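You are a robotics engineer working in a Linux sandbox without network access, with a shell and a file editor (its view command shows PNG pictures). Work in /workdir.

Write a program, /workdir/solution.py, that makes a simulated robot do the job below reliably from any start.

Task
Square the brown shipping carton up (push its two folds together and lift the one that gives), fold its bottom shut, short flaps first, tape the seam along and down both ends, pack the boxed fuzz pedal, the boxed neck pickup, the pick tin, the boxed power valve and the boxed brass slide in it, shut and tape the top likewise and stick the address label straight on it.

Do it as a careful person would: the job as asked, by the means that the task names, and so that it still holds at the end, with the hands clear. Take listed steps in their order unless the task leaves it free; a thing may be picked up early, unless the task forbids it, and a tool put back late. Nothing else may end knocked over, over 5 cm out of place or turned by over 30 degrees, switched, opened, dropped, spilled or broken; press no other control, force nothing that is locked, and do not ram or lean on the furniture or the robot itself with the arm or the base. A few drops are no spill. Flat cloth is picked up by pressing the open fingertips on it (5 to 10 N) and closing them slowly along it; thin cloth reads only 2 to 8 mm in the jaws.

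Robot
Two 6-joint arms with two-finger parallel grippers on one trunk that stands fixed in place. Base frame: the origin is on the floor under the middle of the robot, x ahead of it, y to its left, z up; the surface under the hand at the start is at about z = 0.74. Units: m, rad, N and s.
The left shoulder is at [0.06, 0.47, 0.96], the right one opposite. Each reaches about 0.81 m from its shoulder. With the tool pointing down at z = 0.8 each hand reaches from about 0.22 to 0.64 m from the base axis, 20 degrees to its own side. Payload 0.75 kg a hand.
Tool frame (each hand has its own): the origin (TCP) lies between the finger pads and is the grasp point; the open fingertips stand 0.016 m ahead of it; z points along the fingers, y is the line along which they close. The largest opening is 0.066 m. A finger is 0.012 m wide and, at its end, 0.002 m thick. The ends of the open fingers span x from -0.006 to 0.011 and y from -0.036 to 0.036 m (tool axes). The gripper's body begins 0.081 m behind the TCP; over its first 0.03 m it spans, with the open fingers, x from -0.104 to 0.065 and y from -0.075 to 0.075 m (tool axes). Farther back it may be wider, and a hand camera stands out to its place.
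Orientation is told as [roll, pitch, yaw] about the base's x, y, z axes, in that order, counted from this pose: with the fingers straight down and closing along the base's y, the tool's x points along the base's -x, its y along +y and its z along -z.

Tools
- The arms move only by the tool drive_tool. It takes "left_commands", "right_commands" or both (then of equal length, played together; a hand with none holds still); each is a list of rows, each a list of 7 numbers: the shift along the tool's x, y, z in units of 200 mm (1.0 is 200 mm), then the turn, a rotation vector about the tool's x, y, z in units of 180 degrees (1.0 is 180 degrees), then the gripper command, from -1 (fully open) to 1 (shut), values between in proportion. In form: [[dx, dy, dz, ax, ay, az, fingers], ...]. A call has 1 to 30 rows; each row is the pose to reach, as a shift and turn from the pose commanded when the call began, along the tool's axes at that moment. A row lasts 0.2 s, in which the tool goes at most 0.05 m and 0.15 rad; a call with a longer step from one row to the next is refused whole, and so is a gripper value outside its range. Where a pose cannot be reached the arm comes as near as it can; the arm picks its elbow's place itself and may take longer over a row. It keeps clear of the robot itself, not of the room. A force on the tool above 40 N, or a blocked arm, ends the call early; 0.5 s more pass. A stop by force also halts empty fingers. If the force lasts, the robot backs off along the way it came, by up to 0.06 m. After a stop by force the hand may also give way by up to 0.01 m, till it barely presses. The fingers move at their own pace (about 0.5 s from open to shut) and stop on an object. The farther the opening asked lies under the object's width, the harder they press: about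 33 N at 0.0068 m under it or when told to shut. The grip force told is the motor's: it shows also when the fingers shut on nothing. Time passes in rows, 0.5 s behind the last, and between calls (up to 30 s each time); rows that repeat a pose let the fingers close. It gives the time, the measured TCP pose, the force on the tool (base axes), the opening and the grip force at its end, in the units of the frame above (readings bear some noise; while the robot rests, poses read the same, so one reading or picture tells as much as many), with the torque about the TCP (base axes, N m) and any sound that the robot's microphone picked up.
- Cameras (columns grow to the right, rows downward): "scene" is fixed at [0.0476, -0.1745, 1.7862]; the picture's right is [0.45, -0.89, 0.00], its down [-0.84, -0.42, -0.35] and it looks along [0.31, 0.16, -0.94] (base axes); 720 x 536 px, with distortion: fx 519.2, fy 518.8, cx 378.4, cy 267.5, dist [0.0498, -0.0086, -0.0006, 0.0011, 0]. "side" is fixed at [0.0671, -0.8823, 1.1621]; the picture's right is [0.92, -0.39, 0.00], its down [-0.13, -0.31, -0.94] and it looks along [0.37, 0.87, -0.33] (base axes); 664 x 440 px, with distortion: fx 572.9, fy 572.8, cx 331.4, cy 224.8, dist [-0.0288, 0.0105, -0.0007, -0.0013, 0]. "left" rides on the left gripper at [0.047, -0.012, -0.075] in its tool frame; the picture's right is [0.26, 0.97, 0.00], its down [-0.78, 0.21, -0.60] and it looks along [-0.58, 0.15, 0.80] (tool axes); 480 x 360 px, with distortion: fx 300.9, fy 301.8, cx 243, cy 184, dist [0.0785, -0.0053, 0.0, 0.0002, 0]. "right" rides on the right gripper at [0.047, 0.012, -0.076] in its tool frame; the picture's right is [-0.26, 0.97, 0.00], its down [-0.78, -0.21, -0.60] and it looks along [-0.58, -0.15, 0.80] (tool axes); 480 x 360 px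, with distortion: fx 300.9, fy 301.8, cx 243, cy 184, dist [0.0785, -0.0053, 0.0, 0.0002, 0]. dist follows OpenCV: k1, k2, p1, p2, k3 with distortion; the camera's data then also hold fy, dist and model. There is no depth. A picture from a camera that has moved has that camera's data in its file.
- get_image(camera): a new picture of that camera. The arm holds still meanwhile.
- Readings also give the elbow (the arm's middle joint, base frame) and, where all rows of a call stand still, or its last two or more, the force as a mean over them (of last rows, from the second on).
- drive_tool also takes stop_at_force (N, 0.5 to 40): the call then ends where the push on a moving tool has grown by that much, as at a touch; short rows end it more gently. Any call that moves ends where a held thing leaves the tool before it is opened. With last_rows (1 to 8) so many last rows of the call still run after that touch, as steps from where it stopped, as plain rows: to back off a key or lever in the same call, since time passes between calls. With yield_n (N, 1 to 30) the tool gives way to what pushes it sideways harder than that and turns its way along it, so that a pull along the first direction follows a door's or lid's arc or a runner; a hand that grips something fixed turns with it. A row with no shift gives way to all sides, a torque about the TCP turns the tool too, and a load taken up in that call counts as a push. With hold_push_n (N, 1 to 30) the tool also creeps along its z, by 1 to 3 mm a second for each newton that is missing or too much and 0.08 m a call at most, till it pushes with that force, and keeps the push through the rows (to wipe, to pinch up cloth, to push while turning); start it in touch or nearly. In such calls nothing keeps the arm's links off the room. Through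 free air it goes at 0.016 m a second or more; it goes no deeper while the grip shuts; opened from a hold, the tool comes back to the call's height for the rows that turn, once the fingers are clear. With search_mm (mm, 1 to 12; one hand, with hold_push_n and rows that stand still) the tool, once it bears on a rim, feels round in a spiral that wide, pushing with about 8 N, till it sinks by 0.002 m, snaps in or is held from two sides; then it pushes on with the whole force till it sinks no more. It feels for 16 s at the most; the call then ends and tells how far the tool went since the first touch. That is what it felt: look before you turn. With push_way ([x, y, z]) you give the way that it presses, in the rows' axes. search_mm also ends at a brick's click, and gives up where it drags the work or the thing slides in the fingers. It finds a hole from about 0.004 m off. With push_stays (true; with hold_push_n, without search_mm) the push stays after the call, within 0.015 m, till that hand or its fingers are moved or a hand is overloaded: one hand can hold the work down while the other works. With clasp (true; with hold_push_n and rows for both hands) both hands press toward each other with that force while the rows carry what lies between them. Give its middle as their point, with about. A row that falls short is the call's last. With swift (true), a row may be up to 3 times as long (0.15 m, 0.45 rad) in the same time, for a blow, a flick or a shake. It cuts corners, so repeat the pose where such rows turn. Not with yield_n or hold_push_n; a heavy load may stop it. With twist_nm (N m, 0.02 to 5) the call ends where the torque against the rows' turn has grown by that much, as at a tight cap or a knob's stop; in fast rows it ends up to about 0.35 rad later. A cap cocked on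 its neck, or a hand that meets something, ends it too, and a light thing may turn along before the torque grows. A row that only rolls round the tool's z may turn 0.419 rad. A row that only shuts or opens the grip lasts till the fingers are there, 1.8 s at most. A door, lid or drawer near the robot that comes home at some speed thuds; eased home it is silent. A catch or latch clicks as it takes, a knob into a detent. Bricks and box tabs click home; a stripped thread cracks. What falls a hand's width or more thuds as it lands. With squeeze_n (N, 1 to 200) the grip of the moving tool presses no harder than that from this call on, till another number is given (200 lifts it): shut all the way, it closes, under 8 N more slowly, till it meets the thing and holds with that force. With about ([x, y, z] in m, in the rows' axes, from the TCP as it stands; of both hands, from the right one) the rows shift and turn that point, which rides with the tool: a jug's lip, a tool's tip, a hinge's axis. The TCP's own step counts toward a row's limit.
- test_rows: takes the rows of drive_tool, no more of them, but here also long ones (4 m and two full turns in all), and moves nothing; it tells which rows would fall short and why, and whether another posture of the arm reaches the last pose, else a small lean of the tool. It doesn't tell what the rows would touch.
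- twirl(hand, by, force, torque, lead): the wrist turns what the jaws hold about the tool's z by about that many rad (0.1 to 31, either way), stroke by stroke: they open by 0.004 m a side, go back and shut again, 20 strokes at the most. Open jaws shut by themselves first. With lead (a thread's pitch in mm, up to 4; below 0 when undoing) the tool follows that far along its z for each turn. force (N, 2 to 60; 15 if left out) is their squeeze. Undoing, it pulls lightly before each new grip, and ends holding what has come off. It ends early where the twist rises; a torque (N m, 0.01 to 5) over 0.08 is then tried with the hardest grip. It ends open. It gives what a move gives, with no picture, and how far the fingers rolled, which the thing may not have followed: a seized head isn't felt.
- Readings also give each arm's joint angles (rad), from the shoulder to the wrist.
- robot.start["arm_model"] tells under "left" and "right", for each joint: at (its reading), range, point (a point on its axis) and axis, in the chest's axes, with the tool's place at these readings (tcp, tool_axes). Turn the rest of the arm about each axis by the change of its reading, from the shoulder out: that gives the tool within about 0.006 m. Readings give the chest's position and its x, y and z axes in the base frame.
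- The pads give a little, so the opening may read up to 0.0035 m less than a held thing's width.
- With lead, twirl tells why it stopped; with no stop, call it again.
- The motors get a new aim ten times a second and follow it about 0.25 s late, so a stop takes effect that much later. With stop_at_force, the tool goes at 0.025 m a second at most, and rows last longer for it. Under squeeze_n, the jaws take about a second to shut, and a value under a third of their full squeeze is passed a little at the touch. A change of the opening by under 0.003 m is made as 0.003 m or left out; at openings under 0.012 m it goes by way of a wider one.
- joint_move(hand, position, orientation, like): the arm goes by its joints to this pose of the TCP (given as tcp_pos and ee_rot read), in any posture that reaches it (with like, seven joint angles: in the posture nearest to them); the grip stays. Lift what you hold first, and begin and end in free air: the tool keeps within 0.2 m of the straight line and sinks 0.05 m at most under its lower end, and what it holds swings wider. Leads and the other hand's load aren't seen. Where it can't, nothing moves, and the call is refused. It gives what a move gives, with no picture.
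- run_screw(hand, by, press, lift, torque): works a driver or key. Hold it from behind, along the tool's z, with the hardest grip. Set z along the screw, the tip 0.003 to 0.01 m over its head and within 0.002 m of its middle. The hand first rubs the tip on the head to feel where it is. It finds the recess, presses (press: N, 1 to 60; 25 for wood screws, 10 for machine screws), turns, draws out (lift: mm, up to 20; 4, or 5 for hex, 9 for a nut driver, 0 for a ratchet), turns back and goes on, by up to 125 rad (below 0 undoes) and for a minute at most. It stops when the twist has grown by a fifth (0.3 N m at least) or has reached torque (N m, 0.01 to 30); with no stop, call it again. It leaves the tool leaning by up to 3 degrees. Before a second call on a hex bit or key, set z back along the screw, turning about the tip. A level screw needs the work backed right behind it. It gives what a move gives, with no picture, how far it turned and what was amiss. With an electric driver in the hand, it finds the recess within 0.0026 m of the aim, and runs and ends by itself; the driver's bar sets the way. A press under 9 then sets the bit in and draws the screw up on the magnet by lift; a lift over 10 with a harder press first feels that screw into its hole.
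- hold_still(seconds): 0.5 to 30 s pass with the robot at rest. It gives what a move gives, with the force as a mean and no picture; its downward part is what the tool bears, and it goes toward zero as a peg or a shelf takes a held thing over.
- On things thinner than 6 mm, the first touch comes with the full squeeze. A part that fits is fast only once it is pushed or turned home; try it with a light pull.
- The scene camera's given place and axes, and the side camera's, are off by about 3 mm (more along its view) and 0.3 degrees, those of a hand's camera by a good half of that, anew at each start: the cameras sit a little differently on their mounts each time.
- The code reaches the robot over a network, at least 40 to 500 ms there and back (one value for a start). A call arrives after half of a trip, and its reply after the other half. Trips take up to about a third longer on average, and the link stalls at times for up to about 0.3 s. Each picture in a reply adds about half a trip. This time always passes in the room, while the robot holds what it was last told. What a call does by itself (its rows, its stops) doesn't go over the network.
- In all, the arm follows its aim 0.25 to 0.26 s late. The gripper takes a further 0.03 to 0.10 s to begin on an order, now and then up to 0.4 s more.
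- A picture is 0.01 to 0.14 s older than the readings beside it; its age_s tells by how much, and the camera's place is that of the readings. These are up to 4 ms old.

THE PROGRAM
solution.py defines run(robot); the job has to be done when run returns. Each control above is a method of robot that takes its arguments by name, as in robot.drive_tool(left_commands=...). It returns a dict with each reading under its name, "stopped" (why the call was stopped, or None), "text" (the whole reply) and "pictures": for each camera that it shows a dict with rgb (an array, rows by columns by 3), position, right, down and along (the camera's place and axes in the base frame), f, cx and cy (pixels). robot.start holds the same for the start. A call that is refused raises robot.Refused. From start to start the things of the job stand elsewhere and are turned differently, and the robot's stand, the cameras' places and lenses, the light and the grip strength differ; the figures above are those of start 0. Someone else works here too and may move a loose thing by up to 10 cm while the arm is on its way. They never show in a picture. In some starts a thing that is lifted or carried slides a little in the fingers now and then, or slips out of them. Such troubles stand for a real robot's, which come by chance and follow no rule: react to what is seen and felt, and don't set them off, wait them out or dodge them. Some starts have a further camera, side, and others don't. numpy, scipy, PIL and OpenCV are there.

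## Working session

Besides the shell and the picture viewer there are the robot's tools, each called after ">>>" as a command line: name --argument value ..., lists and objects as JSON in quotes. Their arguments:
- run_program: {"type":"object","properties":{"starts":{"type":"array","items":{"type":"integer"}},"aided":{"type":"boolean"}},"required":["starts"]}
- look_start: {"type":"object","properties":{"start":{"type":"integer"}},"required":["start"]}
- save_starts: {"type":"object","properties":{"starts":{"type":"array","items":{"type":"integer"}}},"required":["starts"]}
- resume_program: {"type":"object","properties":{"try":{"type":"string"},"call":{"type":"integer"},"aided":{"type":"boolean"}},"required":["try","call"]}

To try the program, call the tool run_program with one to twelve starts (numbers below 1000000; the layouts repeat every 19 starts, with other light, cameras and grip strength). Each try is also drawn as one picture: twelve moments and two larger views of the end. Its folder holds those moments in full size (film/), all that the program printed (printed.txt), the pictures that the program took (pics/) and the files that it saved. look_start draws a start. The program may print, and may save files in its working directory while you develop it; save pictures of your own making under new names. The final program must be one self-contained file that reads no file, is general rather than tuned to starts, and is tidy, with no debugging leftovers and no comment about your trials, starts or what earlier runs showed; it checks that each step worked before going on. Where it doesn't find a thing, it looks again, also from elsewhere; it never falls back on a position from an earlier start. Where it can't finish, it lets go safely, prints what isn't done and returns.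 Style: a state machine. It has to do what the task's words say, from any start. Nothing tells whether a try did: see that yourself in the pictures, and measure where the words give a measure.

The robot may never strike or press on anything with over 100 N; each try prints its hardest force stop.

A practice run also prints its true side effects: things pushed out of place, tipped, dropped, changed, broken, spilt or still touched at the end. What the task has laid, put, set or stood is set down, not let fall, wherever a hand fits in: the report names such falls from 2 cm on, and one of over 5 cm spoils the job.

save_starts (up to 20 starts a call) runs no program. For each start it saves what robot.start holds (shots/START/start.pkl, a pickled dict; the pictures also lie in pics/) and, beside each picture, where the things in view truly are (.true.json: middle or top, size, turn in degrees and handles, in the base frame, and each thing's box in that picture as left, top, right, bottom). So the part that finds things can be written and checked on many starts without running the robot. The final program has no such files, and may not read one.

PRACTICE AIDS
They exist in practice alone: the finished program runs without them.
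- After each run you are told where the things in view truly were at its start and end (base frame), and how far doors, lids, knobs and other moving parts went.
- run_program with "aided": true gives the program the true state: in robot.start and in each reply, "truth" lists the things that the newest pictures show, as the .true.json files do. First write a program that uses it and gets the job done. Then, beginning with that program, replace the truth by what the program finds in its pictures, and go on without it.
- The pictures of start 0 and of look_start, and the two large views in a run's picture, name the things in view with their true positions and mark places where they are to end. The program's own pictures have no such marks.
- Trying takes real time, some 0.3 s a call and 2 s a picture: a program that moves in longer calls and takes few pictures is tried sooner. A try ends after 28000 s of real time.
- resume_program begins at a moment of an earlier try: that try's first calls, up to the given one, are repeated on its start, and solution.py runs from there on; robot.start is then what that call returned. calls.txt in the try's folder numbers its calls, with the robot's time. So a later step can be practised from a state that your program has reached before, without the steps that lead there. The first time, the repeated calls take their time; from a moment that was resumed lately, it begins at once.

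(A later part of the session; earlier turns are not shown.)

```bash
cd /workdir; cat lg.sh; cat exp/aid.py; cat src/g_poses.py
```

```text
# lg.sh run:start state occurrence [from to]
awk -v s="$2" -v n="${3:-1}" '/^==/{on=0; if($2==s && ++c==n) on=1} on' runs/${1/:/_start}/log.txt | sed -e 's/  */ /g' -e 's/0\.\([0-9]\)/.\1/g' -e 's/\[ /[/g' -e 's/ \]/]/g' -e 's/^ //' -e 's/the commanded pose.*//' | cut -d' ' -f1,3- | sed -n "${4:-1},${5:-999}p" | cut -c1-150

import pickle,base64,zlib,traceback,os
STATE=None;FROM=None;UNTIL=None;MISHAPS=6;VERB=0
np.set_printoptions(precision=3,suppress=True,linewidth=200)
LOG=open('log.txt','w');NAMES=dict(pickup='boxed neck pickup',slide='boxed brass slide',pedal='boxed fuzz pedal',valve='boxed power valve',tin='pick tin')
def log(*a): print(*a,file=LOG);LOG.flush()
def say(*a): print(*a);log(*a)
def truth(r):
    t=r.get('truth',[]); t=t['things'] if isinstance(t,dict) else t
    return {o['name'].replace('brown shipping carton','c'):o for o in t}
def flaps(T): return ' '.join('%s=%.0f'%(k[2:].replace(' flap','').replace(' bottom','B').replace(' top','T').replace(' wall','W'),o['now']) for k,o in sorted(T.items()) if 'now' in o and abs(o['now'])>.6)
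class Spy:
    def __init__(s,r): s.r=r;s.n=0;s.T={};s.start=r.start;s.Refused=r.Refused;s.t=r.start['time_s']
    def get_image(s,camera):
        s.n+=1;r=s.r.get_image(camera=camera);s.T.update(truth(r));s.last=truth(r);return r
    def __getattr__(s,k):
        def f(**kw):
            r=getattr(s.r,k)(**kw);s.n+=1;s.t=r.get('time_s',s.t)
            if 'left_tcp_pos' in r:
                fr=[x for x in traceback.extract_stack() if x.name not in('f','play','line','both','swing','settle','fingers','move','roll','lower','press','hover','call')][-1]
                s.job.body.left.read(r);s.job.body.right.read(r)
                log('%3d %6.1f %s:%d'%(s.n,s.t,fr.name,fr.lineno),*['| %s%s e%s F%s g%.4f'%(a[0],m.tip,((m.tip-apply(m.aim,Z*TIP))*1e3).round().astype(int),m.force.round().astype(int),m.opening) for a,m in s.job.body.arms.items() if a+'_commands' in kw],r.get('heard',''),r['stopped'] or '')
                if VERB=='roller':
                    f=[x for x,_ in traceback.walk_stack(None) if x.f_code.co_name=='roll']
                    if f and 'right_commands' in kw: L=f[0].f_locals;log('   R',(np.array(L['places'][-1][:2])*1e3).round(),'f%.1f'%norm(L['push']),((L['self'].point-ROLLER)*1e3).round(),'a%.0f'%(L['aside']*1e3),'miss',(s.job.right.miss@s.job.carton.pose[:3,:3]*1e3).round()[1:],rollerat(s.job),'g%.1f'%(s.job.right.opening*1e3),r.get('heard',''))
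                elif VERB and fr.name in VERB.split() and not any(x.name in('settle','swing') for x in traceback.extract_stack()):
                    s.T={}
                    for c in s.cams: s.get_image(c)
                    c=s.T.get('c',{});log('      #%d'%s.n,flaps(s.T),'|',c.get('centre'),c.get('yaw'),c.get('tilt'))
            return r
        return f
def peek(job,tag='',cams=('scene','side')):
    R=job.body.robot;R.T={}
    for c in cams:
        if c!='side' or 'side' in job.cams: R.get_image(c)
    c=R.T.get('c',{});say('  @',R.n,tag,flaps(R.T),'|',c.get('centre'),c.get('yaw'),c.get('tilt'));return R.T
def body_of(T):
    if 'c' in T: return T['c']
    o=T['c inside'];y=o['yaw']*DEG;p=np.array(o.get('top') or o['centre']);return dict(centre=list(p+.043*vec(-np.sin(y),np.cos(y),0)),yaw=o['yaw'])
def near_yaw(yaw,guess): return yaw_of(guess)+wrap(yaw-yaw_of(guess),np.pi)
def rack_of(T):
    w=[o['now'] for k,o in T.items() if k in('c left wall','c right wall')];return w[0]*DEG if w else np.pi/2
def true_carton(T,guess):
    c=body_of(T);r=rack_of(T);z=c['centre'][2];tilt=c.get('tilt',0);lying=tilt<45 or tilt>135
    now=lambda n,e,d=0: T.get('c %s %s flap'%(n,e),{}).get('now',d)
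    stance=('side' if max(now(n,'bottom') for n in('front','back','left','right'))>60 or (guess.stance in('side','bottom') and guess.flaps[0]>60) or guess.stance=='side' else 'tube') if lying else 'bottom' if z>.83 else 'top'
    if 'c left wall' not in T and 'c right wall' not in T: r=np.pi-T['c back wall']['now']*DEG if 'c back wall' in T else guess.rack*DEG
    F=flat_frame(*c['centre'][:2],LEVELS[stance],near_yaw((c['yaw']+90)*DEG,guess.pose))
    if lying: return Carton(stance,F@frame((0,-.072*np.cos(r),0)),r/DEG)
    up=stance=='top';F=F@frame(.072*vec(np.sin(r)*(-1 if up else 1),-np.cos(r),0))
    return Carton(stance,F,180-r/DEG if up else r/DEG,tuple(now(n,stance,d) for n,d in zip((('back','front') if up else('front','back'))+('left',),guess.flaps)))
# ---- real Sight, logged
_sure=sure;_locate=locate;QS=[]
def sure(name,least,*founds):
    if founds: QS.append('%.2f'%best_of(founds).quality)
    return _sure(name,least,*founds)
def locate(*a,**k):
    r=_locate(*a,**k);LQ.append('%.2f'%r.quality);return r
LQ=[]
def perr(T,F,per=2*np.pi): m=inv(T)@F;return np.r_[(F[:3,3]-T[:3,3])*1e3,wrap(yaw_of(m),per)/DEG].round().astype(int)
def tpose(T,name,turn=0,top=False):
    o=T.get(name);return None if o is None else flat_frame(*o['centre'][:2],o['foot_top_z'][1] if top else o['centre'][2],(o['yaw']+turn)*DEG)
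def logged(kind,f):
    def g(s,*a):
        R=s.body.robot;QS.clear();LQ.clear();n=R.n;out=None
        if kind not in('station','tape_on','label_on'): R.T={}
        try: out=r=f(s,*a);return r
        except Trouble as e: out=e;raise
        finally:
            T=R.T;note=''
            if R.n>n and s.eyes: pickle.dump(dict(kind=kind,views=[vars(e.view) for e in s.eyes],truth=T,guess=[tuple(x) if isinstance(x,tuple) else x for x in a],q={k:(m.q+m.offset,m.opening) for k,m in s.body.arms.items()},bench=s.bench),open('see_%05d_%s.pkl'%(R.t*10,kind),'wb'))
            try:
                if isinstance(out,Trouble): note='!! '+str(out)
                elif kind=='carton':
                    note='%s %s %d r%d %s'%(out.stance,out.pose[:2,3],round(yaw_of(out.pose)/DEG),round(out.rack),np.round(out.flaps).astype(int))
                    c=true_carton(T,out);e=np.r_[perr(c.pose,out.pose)[[0,1,3]],round(out.rack-c.rack),np.round(np.subtract(out.flaps,c.flaps))[:2]].astype(int)
                    if c.stance!=out.stance or (abs(e)>(7,7,2,3,6,6)).any(): note+=' ERR %s %s'%(c.stance,e)
                elif kind=='station': note='%s %s'%(out[0][:2,3],out[1][:2,3])
                elif kind=='gun': note='%s %.0f'%(out[:3,3],yaw_of(out)/DEG);note+=' e%s'%perr(tpose(T,'red tape gun'),out)
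                elif kind.startswith('good') and kind!='good_inside': note='%s %s%s'%(a[0],out.pose[:3,3],'' if out.size==GOODS[a[0]] else ' SIDE');note+=' e%s'%perr(tpose(T,NAMES[a[0]],top=True),out.pose,np.pi)
                elif kind in('label','held_label'): note='%s %.0f'%(out[:3,3],yaw_of(out)/DEG);note+=' e%s'%perr(tpose(T,'address label',90),out)
                elif kind=='roller': note='%.0f'%(out*1e3)
                else: note=str(out)
            except Exception: pass
            log('  *'+kind,note,'q',*(QS or LQ))
    return g
class LogSight(Sight): pass
for k in 'station carton check_unmoved tape_on gun roller good good_close_by good_inside label held_label label_on'.split(): setattr(LogSight,k,logged(k,getattr(Sight,k)))
TrueSight=LogSight
def dump(job,state):
    b=job.body;R=b.robot
    d=dict(job={k:(tuple(v) if isinstance(v,Carton) else v) for k,v in vars(job).items() if k not in('body','left','right','sight','load')},load={k:v.__name__ for k,v in job.load.items()},body={k:v for k,v in vars(b).items() if k not in('left','right','arms','robot')},arms={s:vars(a) for s,a in b.arms.items()},bench=getattr(job.sight,'bench',None),state=state,t=R.t)
    if not os.environ.get('DRY'): pickle.dump(d,open('st_%05d_%s.pkl'%(round(R.t*10),state),'wb'))
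def load(R):
    d=pickle.loads(zlib.decompress(base64.b64decode(STATE)));job=Job.__new__(Job);b=job.body=Body.__new__(Body);vars(b).update(d['body']);b.robot=R;b.arms={}
    for s in SIDES:
        a=Arm.__new__(Arm);vars(a).update(d['arms'][s]);b.arms[s]=a;setattr(b,s,a);setattr(job,s,a)
    job.unchecked=False;vars(job).update({k:Carton(*v) if k in('carton','expected') and v else v for k,v in d['job'].items()});job.sight=Sight(b);job.sight.bench=d['bench'];job.load={k:getattr(job,v) for k,v in d['load'].items()};b.take(R.start);return job,d['state']
def run(robot):
    global Sight
    Sight=TrueSight
    R=Spy(robot)
    if STATE: job,name=load(R)
    else: job,name=Job(R),'survey';job.cams=list(robot.start['pictures'])
    state=getattr(job,FROM or name);first=True;visits=collections.Counter();R.job=job;R.cams=[c for c in('scene','side') if c in job.cams]
    while state:
        name=state.__name__
        if name not in('inspect','next_step'): dump(job,name)
        visits[name]+=1
        if visits[name]>MOST_VISITS[name] or name=='recover' and visits[name]>MISHAPS: state=job.give_up;say('TOO OFTEN',name)
        if UNTIL and not first and name in UNTIL.split(): break
        first=False
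        if name!='next_step': log('==',name,R.t)
        if os.environ.get('DRY'): robot.state=name;robot.job=job
        try: state=state()
        except Trouble as e:
            say('TROUBLE',str(e)[:110],[(x.name,x.lineno) for x in traceback.extract_tb(e.__traceback__)][1:3])
            if os.environ.get('DRY'): raise
            if visits['recover']<9: peek(job)
            state=job.recover
def rollerat(job):
    R=job.body.robot;R.T={};R.get_image('right')
    if 'red tape gun' not in R.T: R.get_image('scene')
    o=R.T.get('red tape gun');C=inv(job.carton.pose)
    if not o: return 'unseen'
    c=apply(C,o['centre']);h=apply(C,o['handles'][0]);d=unit((c-h)*(0,1,1));a=np.arctan2(.018,.093)
    x=rot(X*a)@d;y=np.cross(-X,x);r=c+x*ROLLER[0]+y*ROLLER[1]+X*(c-h)[0]*1.5
    return 'roller %s p%.0f'%((r*1e3).round(),np.arctan2(-x[2],-x[1])/DEG)


# ---------------------------------------------------------------- hand poses, in the frames of the things

def leaning(toward, lean, closing, point=(0, 0, 0)):
    """A hand with its fingertips at a point and its wrist leaning by some degrees toward a side."""
    return tool(np.array(point, float), -Z * np.cos(lean * DEG) - toward * np.sin(lean * DEG), closing, TIP)


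def touching(hand, normal):
    """Moves a hand off a face so far that the rim of its fingertips just touches."""
    return shifted(hand, normal * (np.abs(normal @ hand[:3, :3]) @ (0.006, 0.002, 0)))


def flap_point(hinge, outward, angle, radius, lift=0.0):
    """A point on the outer face of a flap that is folded in by some degrees, and the normal there."""
    cos, sin = np.cos(angle * DEG), np.sin(angle * DEG)
    normal = outward * cos + Z * sin
    return hinge + radius * (Z * cos - outward * sin) + normal * (BOARD + lift), normal


def at_fold(y, z, lean, opening=0.0):
    """A hand whose right fingertip is at a fold of the flat carton."""
    hand = leaning(Y, lean, Y, (0, y, z))
    return shifted(hand, hand[:3, 1] * opening / 2)


def on_short_flap(sign, angle, lift=0.0):
    """The left (1) or right (-1) hand on its short flap, with the flat of a fingertip."""
    point, normal = flap_point(vec(0.008, sign * LONG, -0.004), sign * Y, angle, 0.055 - angle / 8000, lift)
    return touching(leaning(sign * Y, np.interp(angle, (50, 100), (30, 38)), Y, point), normal)


def spanning(angle, lift=0.0):
    """The open left hand with one finger on the left short flap; once that is flat, the other meets the right one."""
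    point, _ = flap_point(vec(-0.02, LONG, -0.004), Y, angle, np.interp(angle, (60, 98), (0.058, 0.068)), lift)
    toward = vec(-15, np.interp(angle, (0, 90), (22, 2)), 0)
    hand = leaning(unit(toward), norm(toward), Y, point + Z * 0.001)
    return shifted(hand, -hand[:3, 1] * OPENING / 2)


def on_long_flap(sign, angle, lift=0.0):
    """The right hand on the far (1) or near (-1) long flap."""
    taper = max(0, 0.012 * np.sin((18 - angle) * DEG))
    point, normal = flap_point(vec(sign * WIDE, -0.04, 0), sign * X, angle, 0.058 - max(0, angle) / 15000, lift + taper)
    return touching(leaning(-Y, 38, X, point), normal)


def inside_long_flap(sign, angle, lift=0.0):
    """The left (1) or right (-1) hand on the inner face of the far or near long flap."""
    point, normal = flap_point(sign * WIDE * X, sign * X, angle, 0.058, -2 * BOARD - lift)
    return touching(leaning(sign * Y, 33, -sign * X, point), -normal)


def at_corners(carton, diagonal, wide=0.0, back=0.0):
    """Both hands, 0.04 m open, round two opposite upright edges of a standing carton."""
    hands, facing = [], rot(Z * np.clip(yaw_of(carton), -20 * DEG, 68 * DEG))      # as far as the wrists can follow
    for sign in (1, -1):
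        out = sign * facing @ unit((diagonal, 1, 0))
        corner = apply(carton, (sign * diagonal * (WIDE + BOARD), sign * (LONG + BOARD), -0.022))
        hand = leaning(unit(out / 2 + sign * Y), 25, diagonal * sign * np.cross(Z, out), corner + out * (wide - 0.015))
        hands.append(hand @ frame((0, 0, -back)))
    return hands


def prongs(point, roll, tilt, out):
    """Both hands with their open fingertips on the carton's ends."""
    hands = []
    for sign in (1, -1):
        hand = touching(leaning(sign * Y, 90 - tilt, sign * X, point + sign * Y * (LONG + BOARD + out)), sign * Y)
        hands.append(turned(hand, Y * roll * DEG, point))
    return hands


GUN_GRIP = leaning(X, 4, -Y, (-0.047, -0.018, -0.023))


def gun_grip(twist):
    """The right hand on the handle of a gun that has twisted in the jaws."""
    return turned(GUN_GRIP, -Z * twist, GUN_GRIP[:3, 3])


def gun_on_nose(share):
    """The tape gun on its way from lying flat (0) to standing on its roller (1), so that it cannot droop."""
    axes = rot(-Z * 18 * DEG * share ** 2) @ rot(Y * 45 * DEG * share ** 0.8) @ rot(X * 74 * DEG * share ** 1.2)
    rim = ROLLER - Z * GUN_HEIGHT
    return frame(rim - axes @ rim + Z * (ROLLER_RADIUS - 0.003) * norm(axes[2, :2]), axes)


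def taping(roller, y, z, pitch, cant=0.0):
    """The tape gun with its roller in the plane of the seam and its nose pitched down."""
    nose = -Z * np.sin(pitch * DEG) - Y * np.cos(pitch * DEG)
    axes = rot(Y * cant * DEG) @ np.column_stack([nose, np.cross(-X, nose), -X])
    return frame(vec(0, y, z) - axes @ roller, axes)


def on_good(name):
    """The left hand round one of the goods; near the carton's ends it leans toward the middle."""
    along = PACKING[name][1]
    return leaning(-np.sign(along) * Y, (abs(along) - 0.025) / 0.11 / DEG, np.sign(along) * X, (0, 0, -0.015))


def at_label(y, z, pitch, opening=0.0):
    """The right hand from the side at the label's free end, its lower fingertip at y and z."""
    hand = tool(vec(-0.034, y, z), vec(-0.05, np.cos(pitch * DEG), -np.sin(pitch * DEG)), Z, TIP)
    return shifted(hand, hand[:3, 1] * opening / 2)


def on_label(along, lift=0.0):
    """The left hand's fingertips on the label."""
    toward = vec(-0.6, 0.8, 0)
    return touching(leaning(toward, 30, np.cross(toward, Z), (along, 0, lift)), Z)


def under_label(angle, opening):
    """The right hand with the label's edge on its lower finger, the label tipped about its other edge."""
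    edge = vec(1 - 2 * np.cos(angle * DEG), 2 * np.sin(angle * DEG)) * LABEL[1] / 2
    return at_label(*(edge + 0.016 * vec(np.cos(42 * DEG), -np.sin(42 * DEG))), 42, opening)
```

```bash
cd /workdir; bash lg.sh 112:62 take_label 1; echo; bash lg.sh 112:62 take_label 2; echo; bash lg.sh 112:66 take_good 5; echo;  bash lg.sh 112:66 take_good 6; echo; bash lg.sh 112:66 recover 1; grep -n "out of reach" -B1 -A3 runs/112_start62/calls.txt | head -20
```

```text
== 1093.2
593 look_for_label:1834 | r[.237 -.484 .922] e[-1 4 -3] F[2 -2 2] g.0660 
*label -.353 .816] -0 e[-8 -3 1 0] q .75
595 take_label:1841 | r[.222 -.418 .871] e[3 3 2] F[1 1 2] g.0660 
*label -.352 .816] -0 e[-10 -2 1 0] q .74
597 take_label:1843 | r[.219 -.379 .831] e[2 2 12] F[1 -1 2] g.0361 
TROUBLE hand out of reach, approached as far as the arm can [('take_label', 1843), ('line', 382)]
@ backB=90 backT=90 backW=93 frontB=90 frontT=90 leftT=90 leftW=87 rightT=90 rightW=87 | [.419, .063, .792] -28.0 90

== 1124.6
610 look_for_label:1834 | r[.241 -.484 .923] e[4 4 -2] F[3 -1 0] g.0660 
*label -.353 .816] -0 e[-8 -3 1 0] q .74
612 take_label:1841 | r[.217 -.42 .868] e[-2 1 0] F[1 -1 2] g.0660 
*label -.352 .816] -0 e[-10 -2 1 0] q .74
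614 take_label:1843 | r[.217 -.38 .833] e[0 0 15] F[1 -2 2] g.0361 
TROUBLE hand out of reach, approached as far as the arm can [('take_label', 1843), ('line', 382)]
@ backT=90 backW=93 frontB=90 frontT=90 leftT=90 leftW=87 rightT=90 rightW=87 | [.419, .063, .792] -28.0 90

== 658.0
399 look_for_good:1751 | l[.315 .413 .957] e[-2 0 0] F[3 0 1] g.0659 
*good [.252 .323 .759] e[2 1 -5 -1] q .50
401 take_good:1780 | l[.261 .352 .84] e[2 0 0] F[1 0 2] g.0659 
*good_close_by [.252 .323 .756] e[2 1 -8 0] q .45
403 take_good:1783 | l[.253 .323 .771] e[1 0 0] F[1 0 1] g.0659 
404 take_good:1785 | l[.251 .323 .76] e[-1 1 -1] F[0 1 2] g.0659 
405 take_good:1785 | l[.252 .322 .749] e[0 0 -1] F[1 0 2] g.0659 
406 take_good:1785 | l[.254 .322 .747] e[1 0 6] F[-6 6 34] g.0636 
407 take_good:1787 | l[.26 .32 .743] e[7 -3 2] F[4 0 14] g.0000 
TROUBLE tin is not in the grip [('take_good', 1790)]
@ leftB=90 leftW=87 | [.42, .008, .792] -96.0 90

== 689.2
420 look_for_good:1751 | l[.317 .412 .954] e[-1 -1 -2] F[4 -1 0] g.0659 
*good the tin is not to be seen q .16
422 look_for_good:1751 | l[.365 .362 .953] e[-2 -1 -3] F[-2 1 -1] g.0659 
*good the tin is not to be seen q .40
424 look_for_good:1751 | l[.241 .294 .957] e[4 1 1] F[3 -2 1] g.0659 
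*good [.213 .233 .759] e[3 -1 -5 0] q .53
426 take_good:1780 | l[.217 .261 .843] e[-2 0 2] F[1 0 2] g.0659 
*good_close_by [.212 .233 .756] e[2 -1 -8 1] q .44
428 take_good:1783 | l[.217 .255 .827] e[5 22 56] F[0 1 1] g.0659 
TROUBLE hand out of reach, approached as far as the arm can [('take_good', 1783), ('line', 382)]
@ backB=90 backT=-33 backW=93 leftB=90 leftW=87 | [.42, .008, .792] -96.0 90

== 674.9
410 recover:1372 | l[.256 .319 .743] e[-3 0 0] F[-1 1 21] g.0109 
411 recover:1373 | l[.255 .323 .787] e[-11 3 -6] F[-1 0 -3] g.0120 
412 recover:1376 | l[.261 .399 1.036] e[-4 -1 -6] F[0 -1 -2] g.0120 
413 recover:1372 | r[.308 -.234 1.079] e[0 0 0] F[-2 1 0] g.0657 
414 recover:1373 | r[.309 -.256 1.123] e[2 0 -1] F[0 1 -3] g.0657 
415 recover:1376 | r[.308 -.336 1.145] e[1 0 1] F[3 1 2] g.0657 
```

```bash
cd /workdir; grep -n "take_label:1843" -B0 runs/112_start62/log.txt | head -2; ls runs/112_start62 | grep -v see_ | tail -22; sed -n 595,600p runs/112_start62/calls.txt | cut -c1-400; cat vis.py | head -40; cat src/e_things.py; grep -n "def find_goods" -A32 src/f2_sight.py; grep -n "CLOSE_FIT" src/*; grep -n "def good_shape" -A14 src/*.py
```

```text
591:597 1107.5 take_label:1843 | r[ 0.219 -0.379  0.831] e[ 2  2 12] F[ 1 -1  2] g0.0361  
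--
st_07390_take_good.pkl
st_07629_stow_good.pkl
st_07851_fold.pkl
st_08522_turn_to_tape.pkl
st_08801_tape.pkl
st_10135_return_gun.pkl
st_10397_turn_back.pkl
st_10665_check_tape.pkl
st_10665_turn_to_tape.pkl
st_10932_take_label.pkl
st_11075_recover.pkl
st_11246_take_label.pkl
st_11387_recover.pkl
st_11558_take_label.pkl
st_11698_recover.pkl
st_11870_take_label.pkl
st_12012_recover.pkl
st_12183_take_label.pkl
st_12326_recover.pkl
st_12497_take_label.pkl
st_12640_recover.pkl
st_12958_report.pkl
595 1104.3 s drive_tool
596 1104.7 s get_image
597 1107.5 s drive_tool
598 1107.9 s get_image
599 1108.6 s get_image
600 1110.3 s drive_tool
# helpers for offline vision work
import pickle,glob,sys,os,json,time
from lib import *
import lib
np.set_printoptions(precision=3,suppress=True,linewidth=200)
def mkview(d):
    v=View.__new__(View);vars(v).update(d);return v
def see(f):
    d=pickle.load(open(f,'rb'));d['views']=[mkview(v) for v in d['views']];return d
def patch(v,c,r=.17,size=330,img=None):
    p=v.project(np.array(c));s=v.focal[0]*r/norm(v.pose[:3,3]-c);k=size/2/s
    M=np.array([[k,0,size/2-k*p[0]],[0,k,size/2-k*p[1]]]);return cv2.warpAffine(v.rgb if img is None else img,M,(size,size),flags=cv2.INTER_CUBIC),M
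def sheet(ims,cols,f='v/a.png'):
    h=max(i.shape[0] for i in ims);w=max(i.shape[1] for i in ims);S=np.zeros((h*((len(ims)+cols-1)//cols),w*cols,3),np.uint8)
    for k,i in enumerate(ims): S[k//cols*h:k//cols*h+i.shape[0],k%cols*w:k%cols*w+i.shape[1]]=i
    cv2.imwrite(f,S[...,::-1])
if os.path.exists('v/a.png'): os.remove('v/a.png')
_a=open('exp/aid.py').read();exec(_a[_a.index('def body_of'):_a.index('# ---- real Sight')])
def truec(d): return true_carton(d['truth'],guessc(d))
def guessc(d): g=Carton(*d['guess']);return g._replace(flaps=tuple(g.flaps[:3]))
def overlay(v,solids,c,r=.2,size=400,spacing=.006,shift=0,col=(0,255,255),img=None):
    im,M=patch(v,np.array(c),r,size,img);P,W=edges_of(solids,spacing);s=unhidden(P,solids,v.pose[:3,3]);p=(v.project(P[s])+shift)@M[:,:2].T+M[:,2]
    for q in p: 
        if abs(q).max()<2000: cv2.circle(im,(int(q[0]*8),int(q[1]*8)),5,col,-1,cv2.LINE_AA,3)
    return im
NAMES=dict(pickup='boxed neck pickup',slide='boxed brass slide',pedal='boxed fuzz pedal',valve='boxed power valve',tin='pick tin')
def trueg(T,n):
    o=T.get(NAMES[n]);return o and flat_frame(*o['centre'][:2],o['foot_top_z'][1],o['yaw']*DEG)


# ---------------------------------------------------------------- the things of the job
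# A carton's frame has x across it (away from the robot), y along its seam (to the left) and z up.
# It lies on the bench under the middle of a lying carton, and at the rim of a standing one.
# Stances: lying as an open "tube" (flat at rack 0), "bottom" up, on its "side" with the bottom shut, "top" up.
# Rack is the angle between the walls; flaps tells how far the near, the far and the short ones are folded in (degrees).

UPRIGHT, CREASED, HELD_SHUT, TAPED = (0, 0, 0), (46, 48, 88), (90, 90, 88), (90, 90, 90)
Carton = collections.namedtuple("Carton", "stance pose rack flaps", defaults=(90, UPRIGHT))
Good = collections.namedtuple("Good", "pose size")

LONG, WIDE, DEEP = 0.102, 0.072, 0.051      # half sizes, to the middle of the board
FLAP, BOARD, TAPE = 0.07, 0.002, 0.048
LEVELS = {"tube": TABLE, "bottom": TABLE + 2 * DEEP + FLAP, "side": TABLE, "top": TABLE + BOARD + 2 * DEEP}
GOODS = {"pickup": (0.092, 0.044, 0.030), "slide": (0.070, 0.030, 0.030), "pedal": (0.105, 0.054, 0.048),
         "valve": (0.088, 0.036, 0.036), "tin": (0.062, 0.046, 0.020)}
# Where each of the goods goes in the carton: across, along, and on which other one.
PACKING = {"pickup": (-0.026, 0.040, None), "slide": (-0.024, -0.050, None), "pedal": (0.031, 0.025, None),
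           "valve": (-0.028, 0.040, "pickup"), "tin": (0.028, 0.025, "pedal")}
# Colours as View.tints tells them, less the bench's.
TINTS = {"pickup": (-0.26, 0.48, -0.2), "slide": (-0.01, 0.68, -0.16), "pedal": (0.55, 0.27, -0.14),
         "valve": (-0.1, -0.46, 0), "tin": (-0.52, 0.17, -0.08), "tray": (-0.18, 0.35, -0.12),
         "lead": (-0.42, 0.68, -0.1), "mat": (-0.18, 0.36, 0), "bench": (0, 0, 0)}
TRAY_FLOOR = TABLE + 0.004
LABEL, FEEDER_TOP = (0.09, 0.06), 0.815
LABEL_PLACE = flat_frame(-0.036, 0, 0.001, -90 * DEG)       # on the near top flap, as the card at the bench shows it
GUN_HEIGHT = 0.029                                          # of the middle of the lying tape gun
HANDLE = 0.022                                              # its handle's thickness
TWISTS = (0.0003, 0.001, 0.003, 0.01), (0, 4, 12, 33)       # how far it pries the jaws open, and its twist (degrees)
REEL, ROLLER = vec(0.038, 0.011, 0), vec(0.1415, -0.049, 0)     # in its frame, x to its nose
ROLLER_RADIUS = 0.012
114:def find_goods(eye, bench, name, middle):
115-    """Places where one of the goods may lie, on either of its long faces: by its colour, and then by its edges."""
116-    length, width, height = GOODS[name]
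117-    grid = level_grid(*(np.arange(-0.18, 0.18, 0.004) + at for at in middle[:2]), TRAY_FLOOR + height / 2)
118-    likeness = cv2.GaussianBlur((colours_at(eye.view, bench, grid) == name).astype(float), (0, 0), 2.5)
119-    count, patches = cv2.connectedComponents(np.uint8(likeness > max(0.06, likeness.max() / 4)))
120-    patches = sorted((grid[patches == k] for k in range(1, count)), key=len)[-4:]
121-    for patch, size, yaw in itertools.product(patches, {GOODS[name], (length, height, width)}, (0, 60, 120)):
122-        guess = flat_frame(*patch.mean(0)[:2], TRAY_FLOOR + size[2], yaw * DEG)
123-        found = locate([eye], good_shape(size), guess, 0.005, 0.04, 32, CLOSE_FIT)
124-        behind = patch + unit(patch - eye.origin) * length
125-        covered = 1 - unhidden(behind, good_shape(size)(found.thing), eye.origin).mean()
126-        top = apply(found.thing, level_grid(*(np.linspace(-0.45, 0.45, 9) * side for side in size[:2]), 0))
127-        colours = colours_at(eye.view, bench, top)
128-        if (colours == name).mean() >= max(0.07, *((colours == other).mean() for other in GOODS)):
129-            quality = found.quality - 0.04 * (size != GOODS[name]) - max(0, 0.55 - covered)
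130-            yield Found(quality, quality, Good(found.thing, size), found.shifts)
131-
132-
133-def sure(name, least, *founds):
134-    """The best of some finds, if the pictures bear it out well enough."""
135-    if not founds or best_of(founds).quality < least:
136-        raise Unseen(f"the {name} is not to be seen")
137-    return best_of(founds).thing
138-
139-
140-class Sight:
141-    """Finds the things of the job in fresh pictures."""
142-
143-    def __init__(self, body):
144-        self.body, self.bench, self.eyes = body, None, []
145-
146-    def look(self, *cameras):
src/f2_sight.py:5:CLOSE_FIT = 0.02, 0.02, 0.004       # how freely a thing that is seen from close by may shift
src/f2_sight.py:123:        found = locate([eye], good_shape(size), guess, 0.005, 0.04, 32, CLOSE_FIT)
src/f2_sight.py:195:        founds = (locate(self.eyes[1:], gun_shape, seed, 0.008, 0, 0, CLOSE_FIT) for seed in seeds)
src/f2_sight.py:213:        found = locate(self.look("left"), good_shape(good.size), good.pose, 0.005, 0.025, 12, CLOSE_FIT)
src/f2_sight.py:50:def good_shape(size):
src/f2_sight.py-51-    """A box with its two printed stripes, for a frame in the middle of its top."""
src/f2_sight.py-52-    length, width, height = size
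src/f2_sight.py-53-    return lambda pose: [block(pose @ frame(-Z * height / 2), np.array(size) / 2)] + [
src/f2_sight.py-54-        block(pose @ frame((0, sign * (width / 2 - 0.0045), -0.001)), (length / 2 - 0.0025, width / 30, 0.0011))
src/f2_sight.py-55-        for sign in (1, -1)]
src/f2_sight.py-56-
src/f2_sight.py-57-
src/f2_sight.py-58-def label_shape(pose):
src/f2_sight.py-59-    return [block(pose @ frame(-Z * 0.0003), (LABEL[0] / 2, LABEL[1] / 2, 0.0003))]
src/f2_sight.py-60-
src/f2_sight.py-61-
src/f2_sight.py-62-def fit_carton(eyes, guess, flaps_too=False):
src/f2_sight.py-63-    def vary(values):
src/f2_sight.py-64-        x, y, yaw, rack, near, far = (*values, 0, 0)[:6]
```

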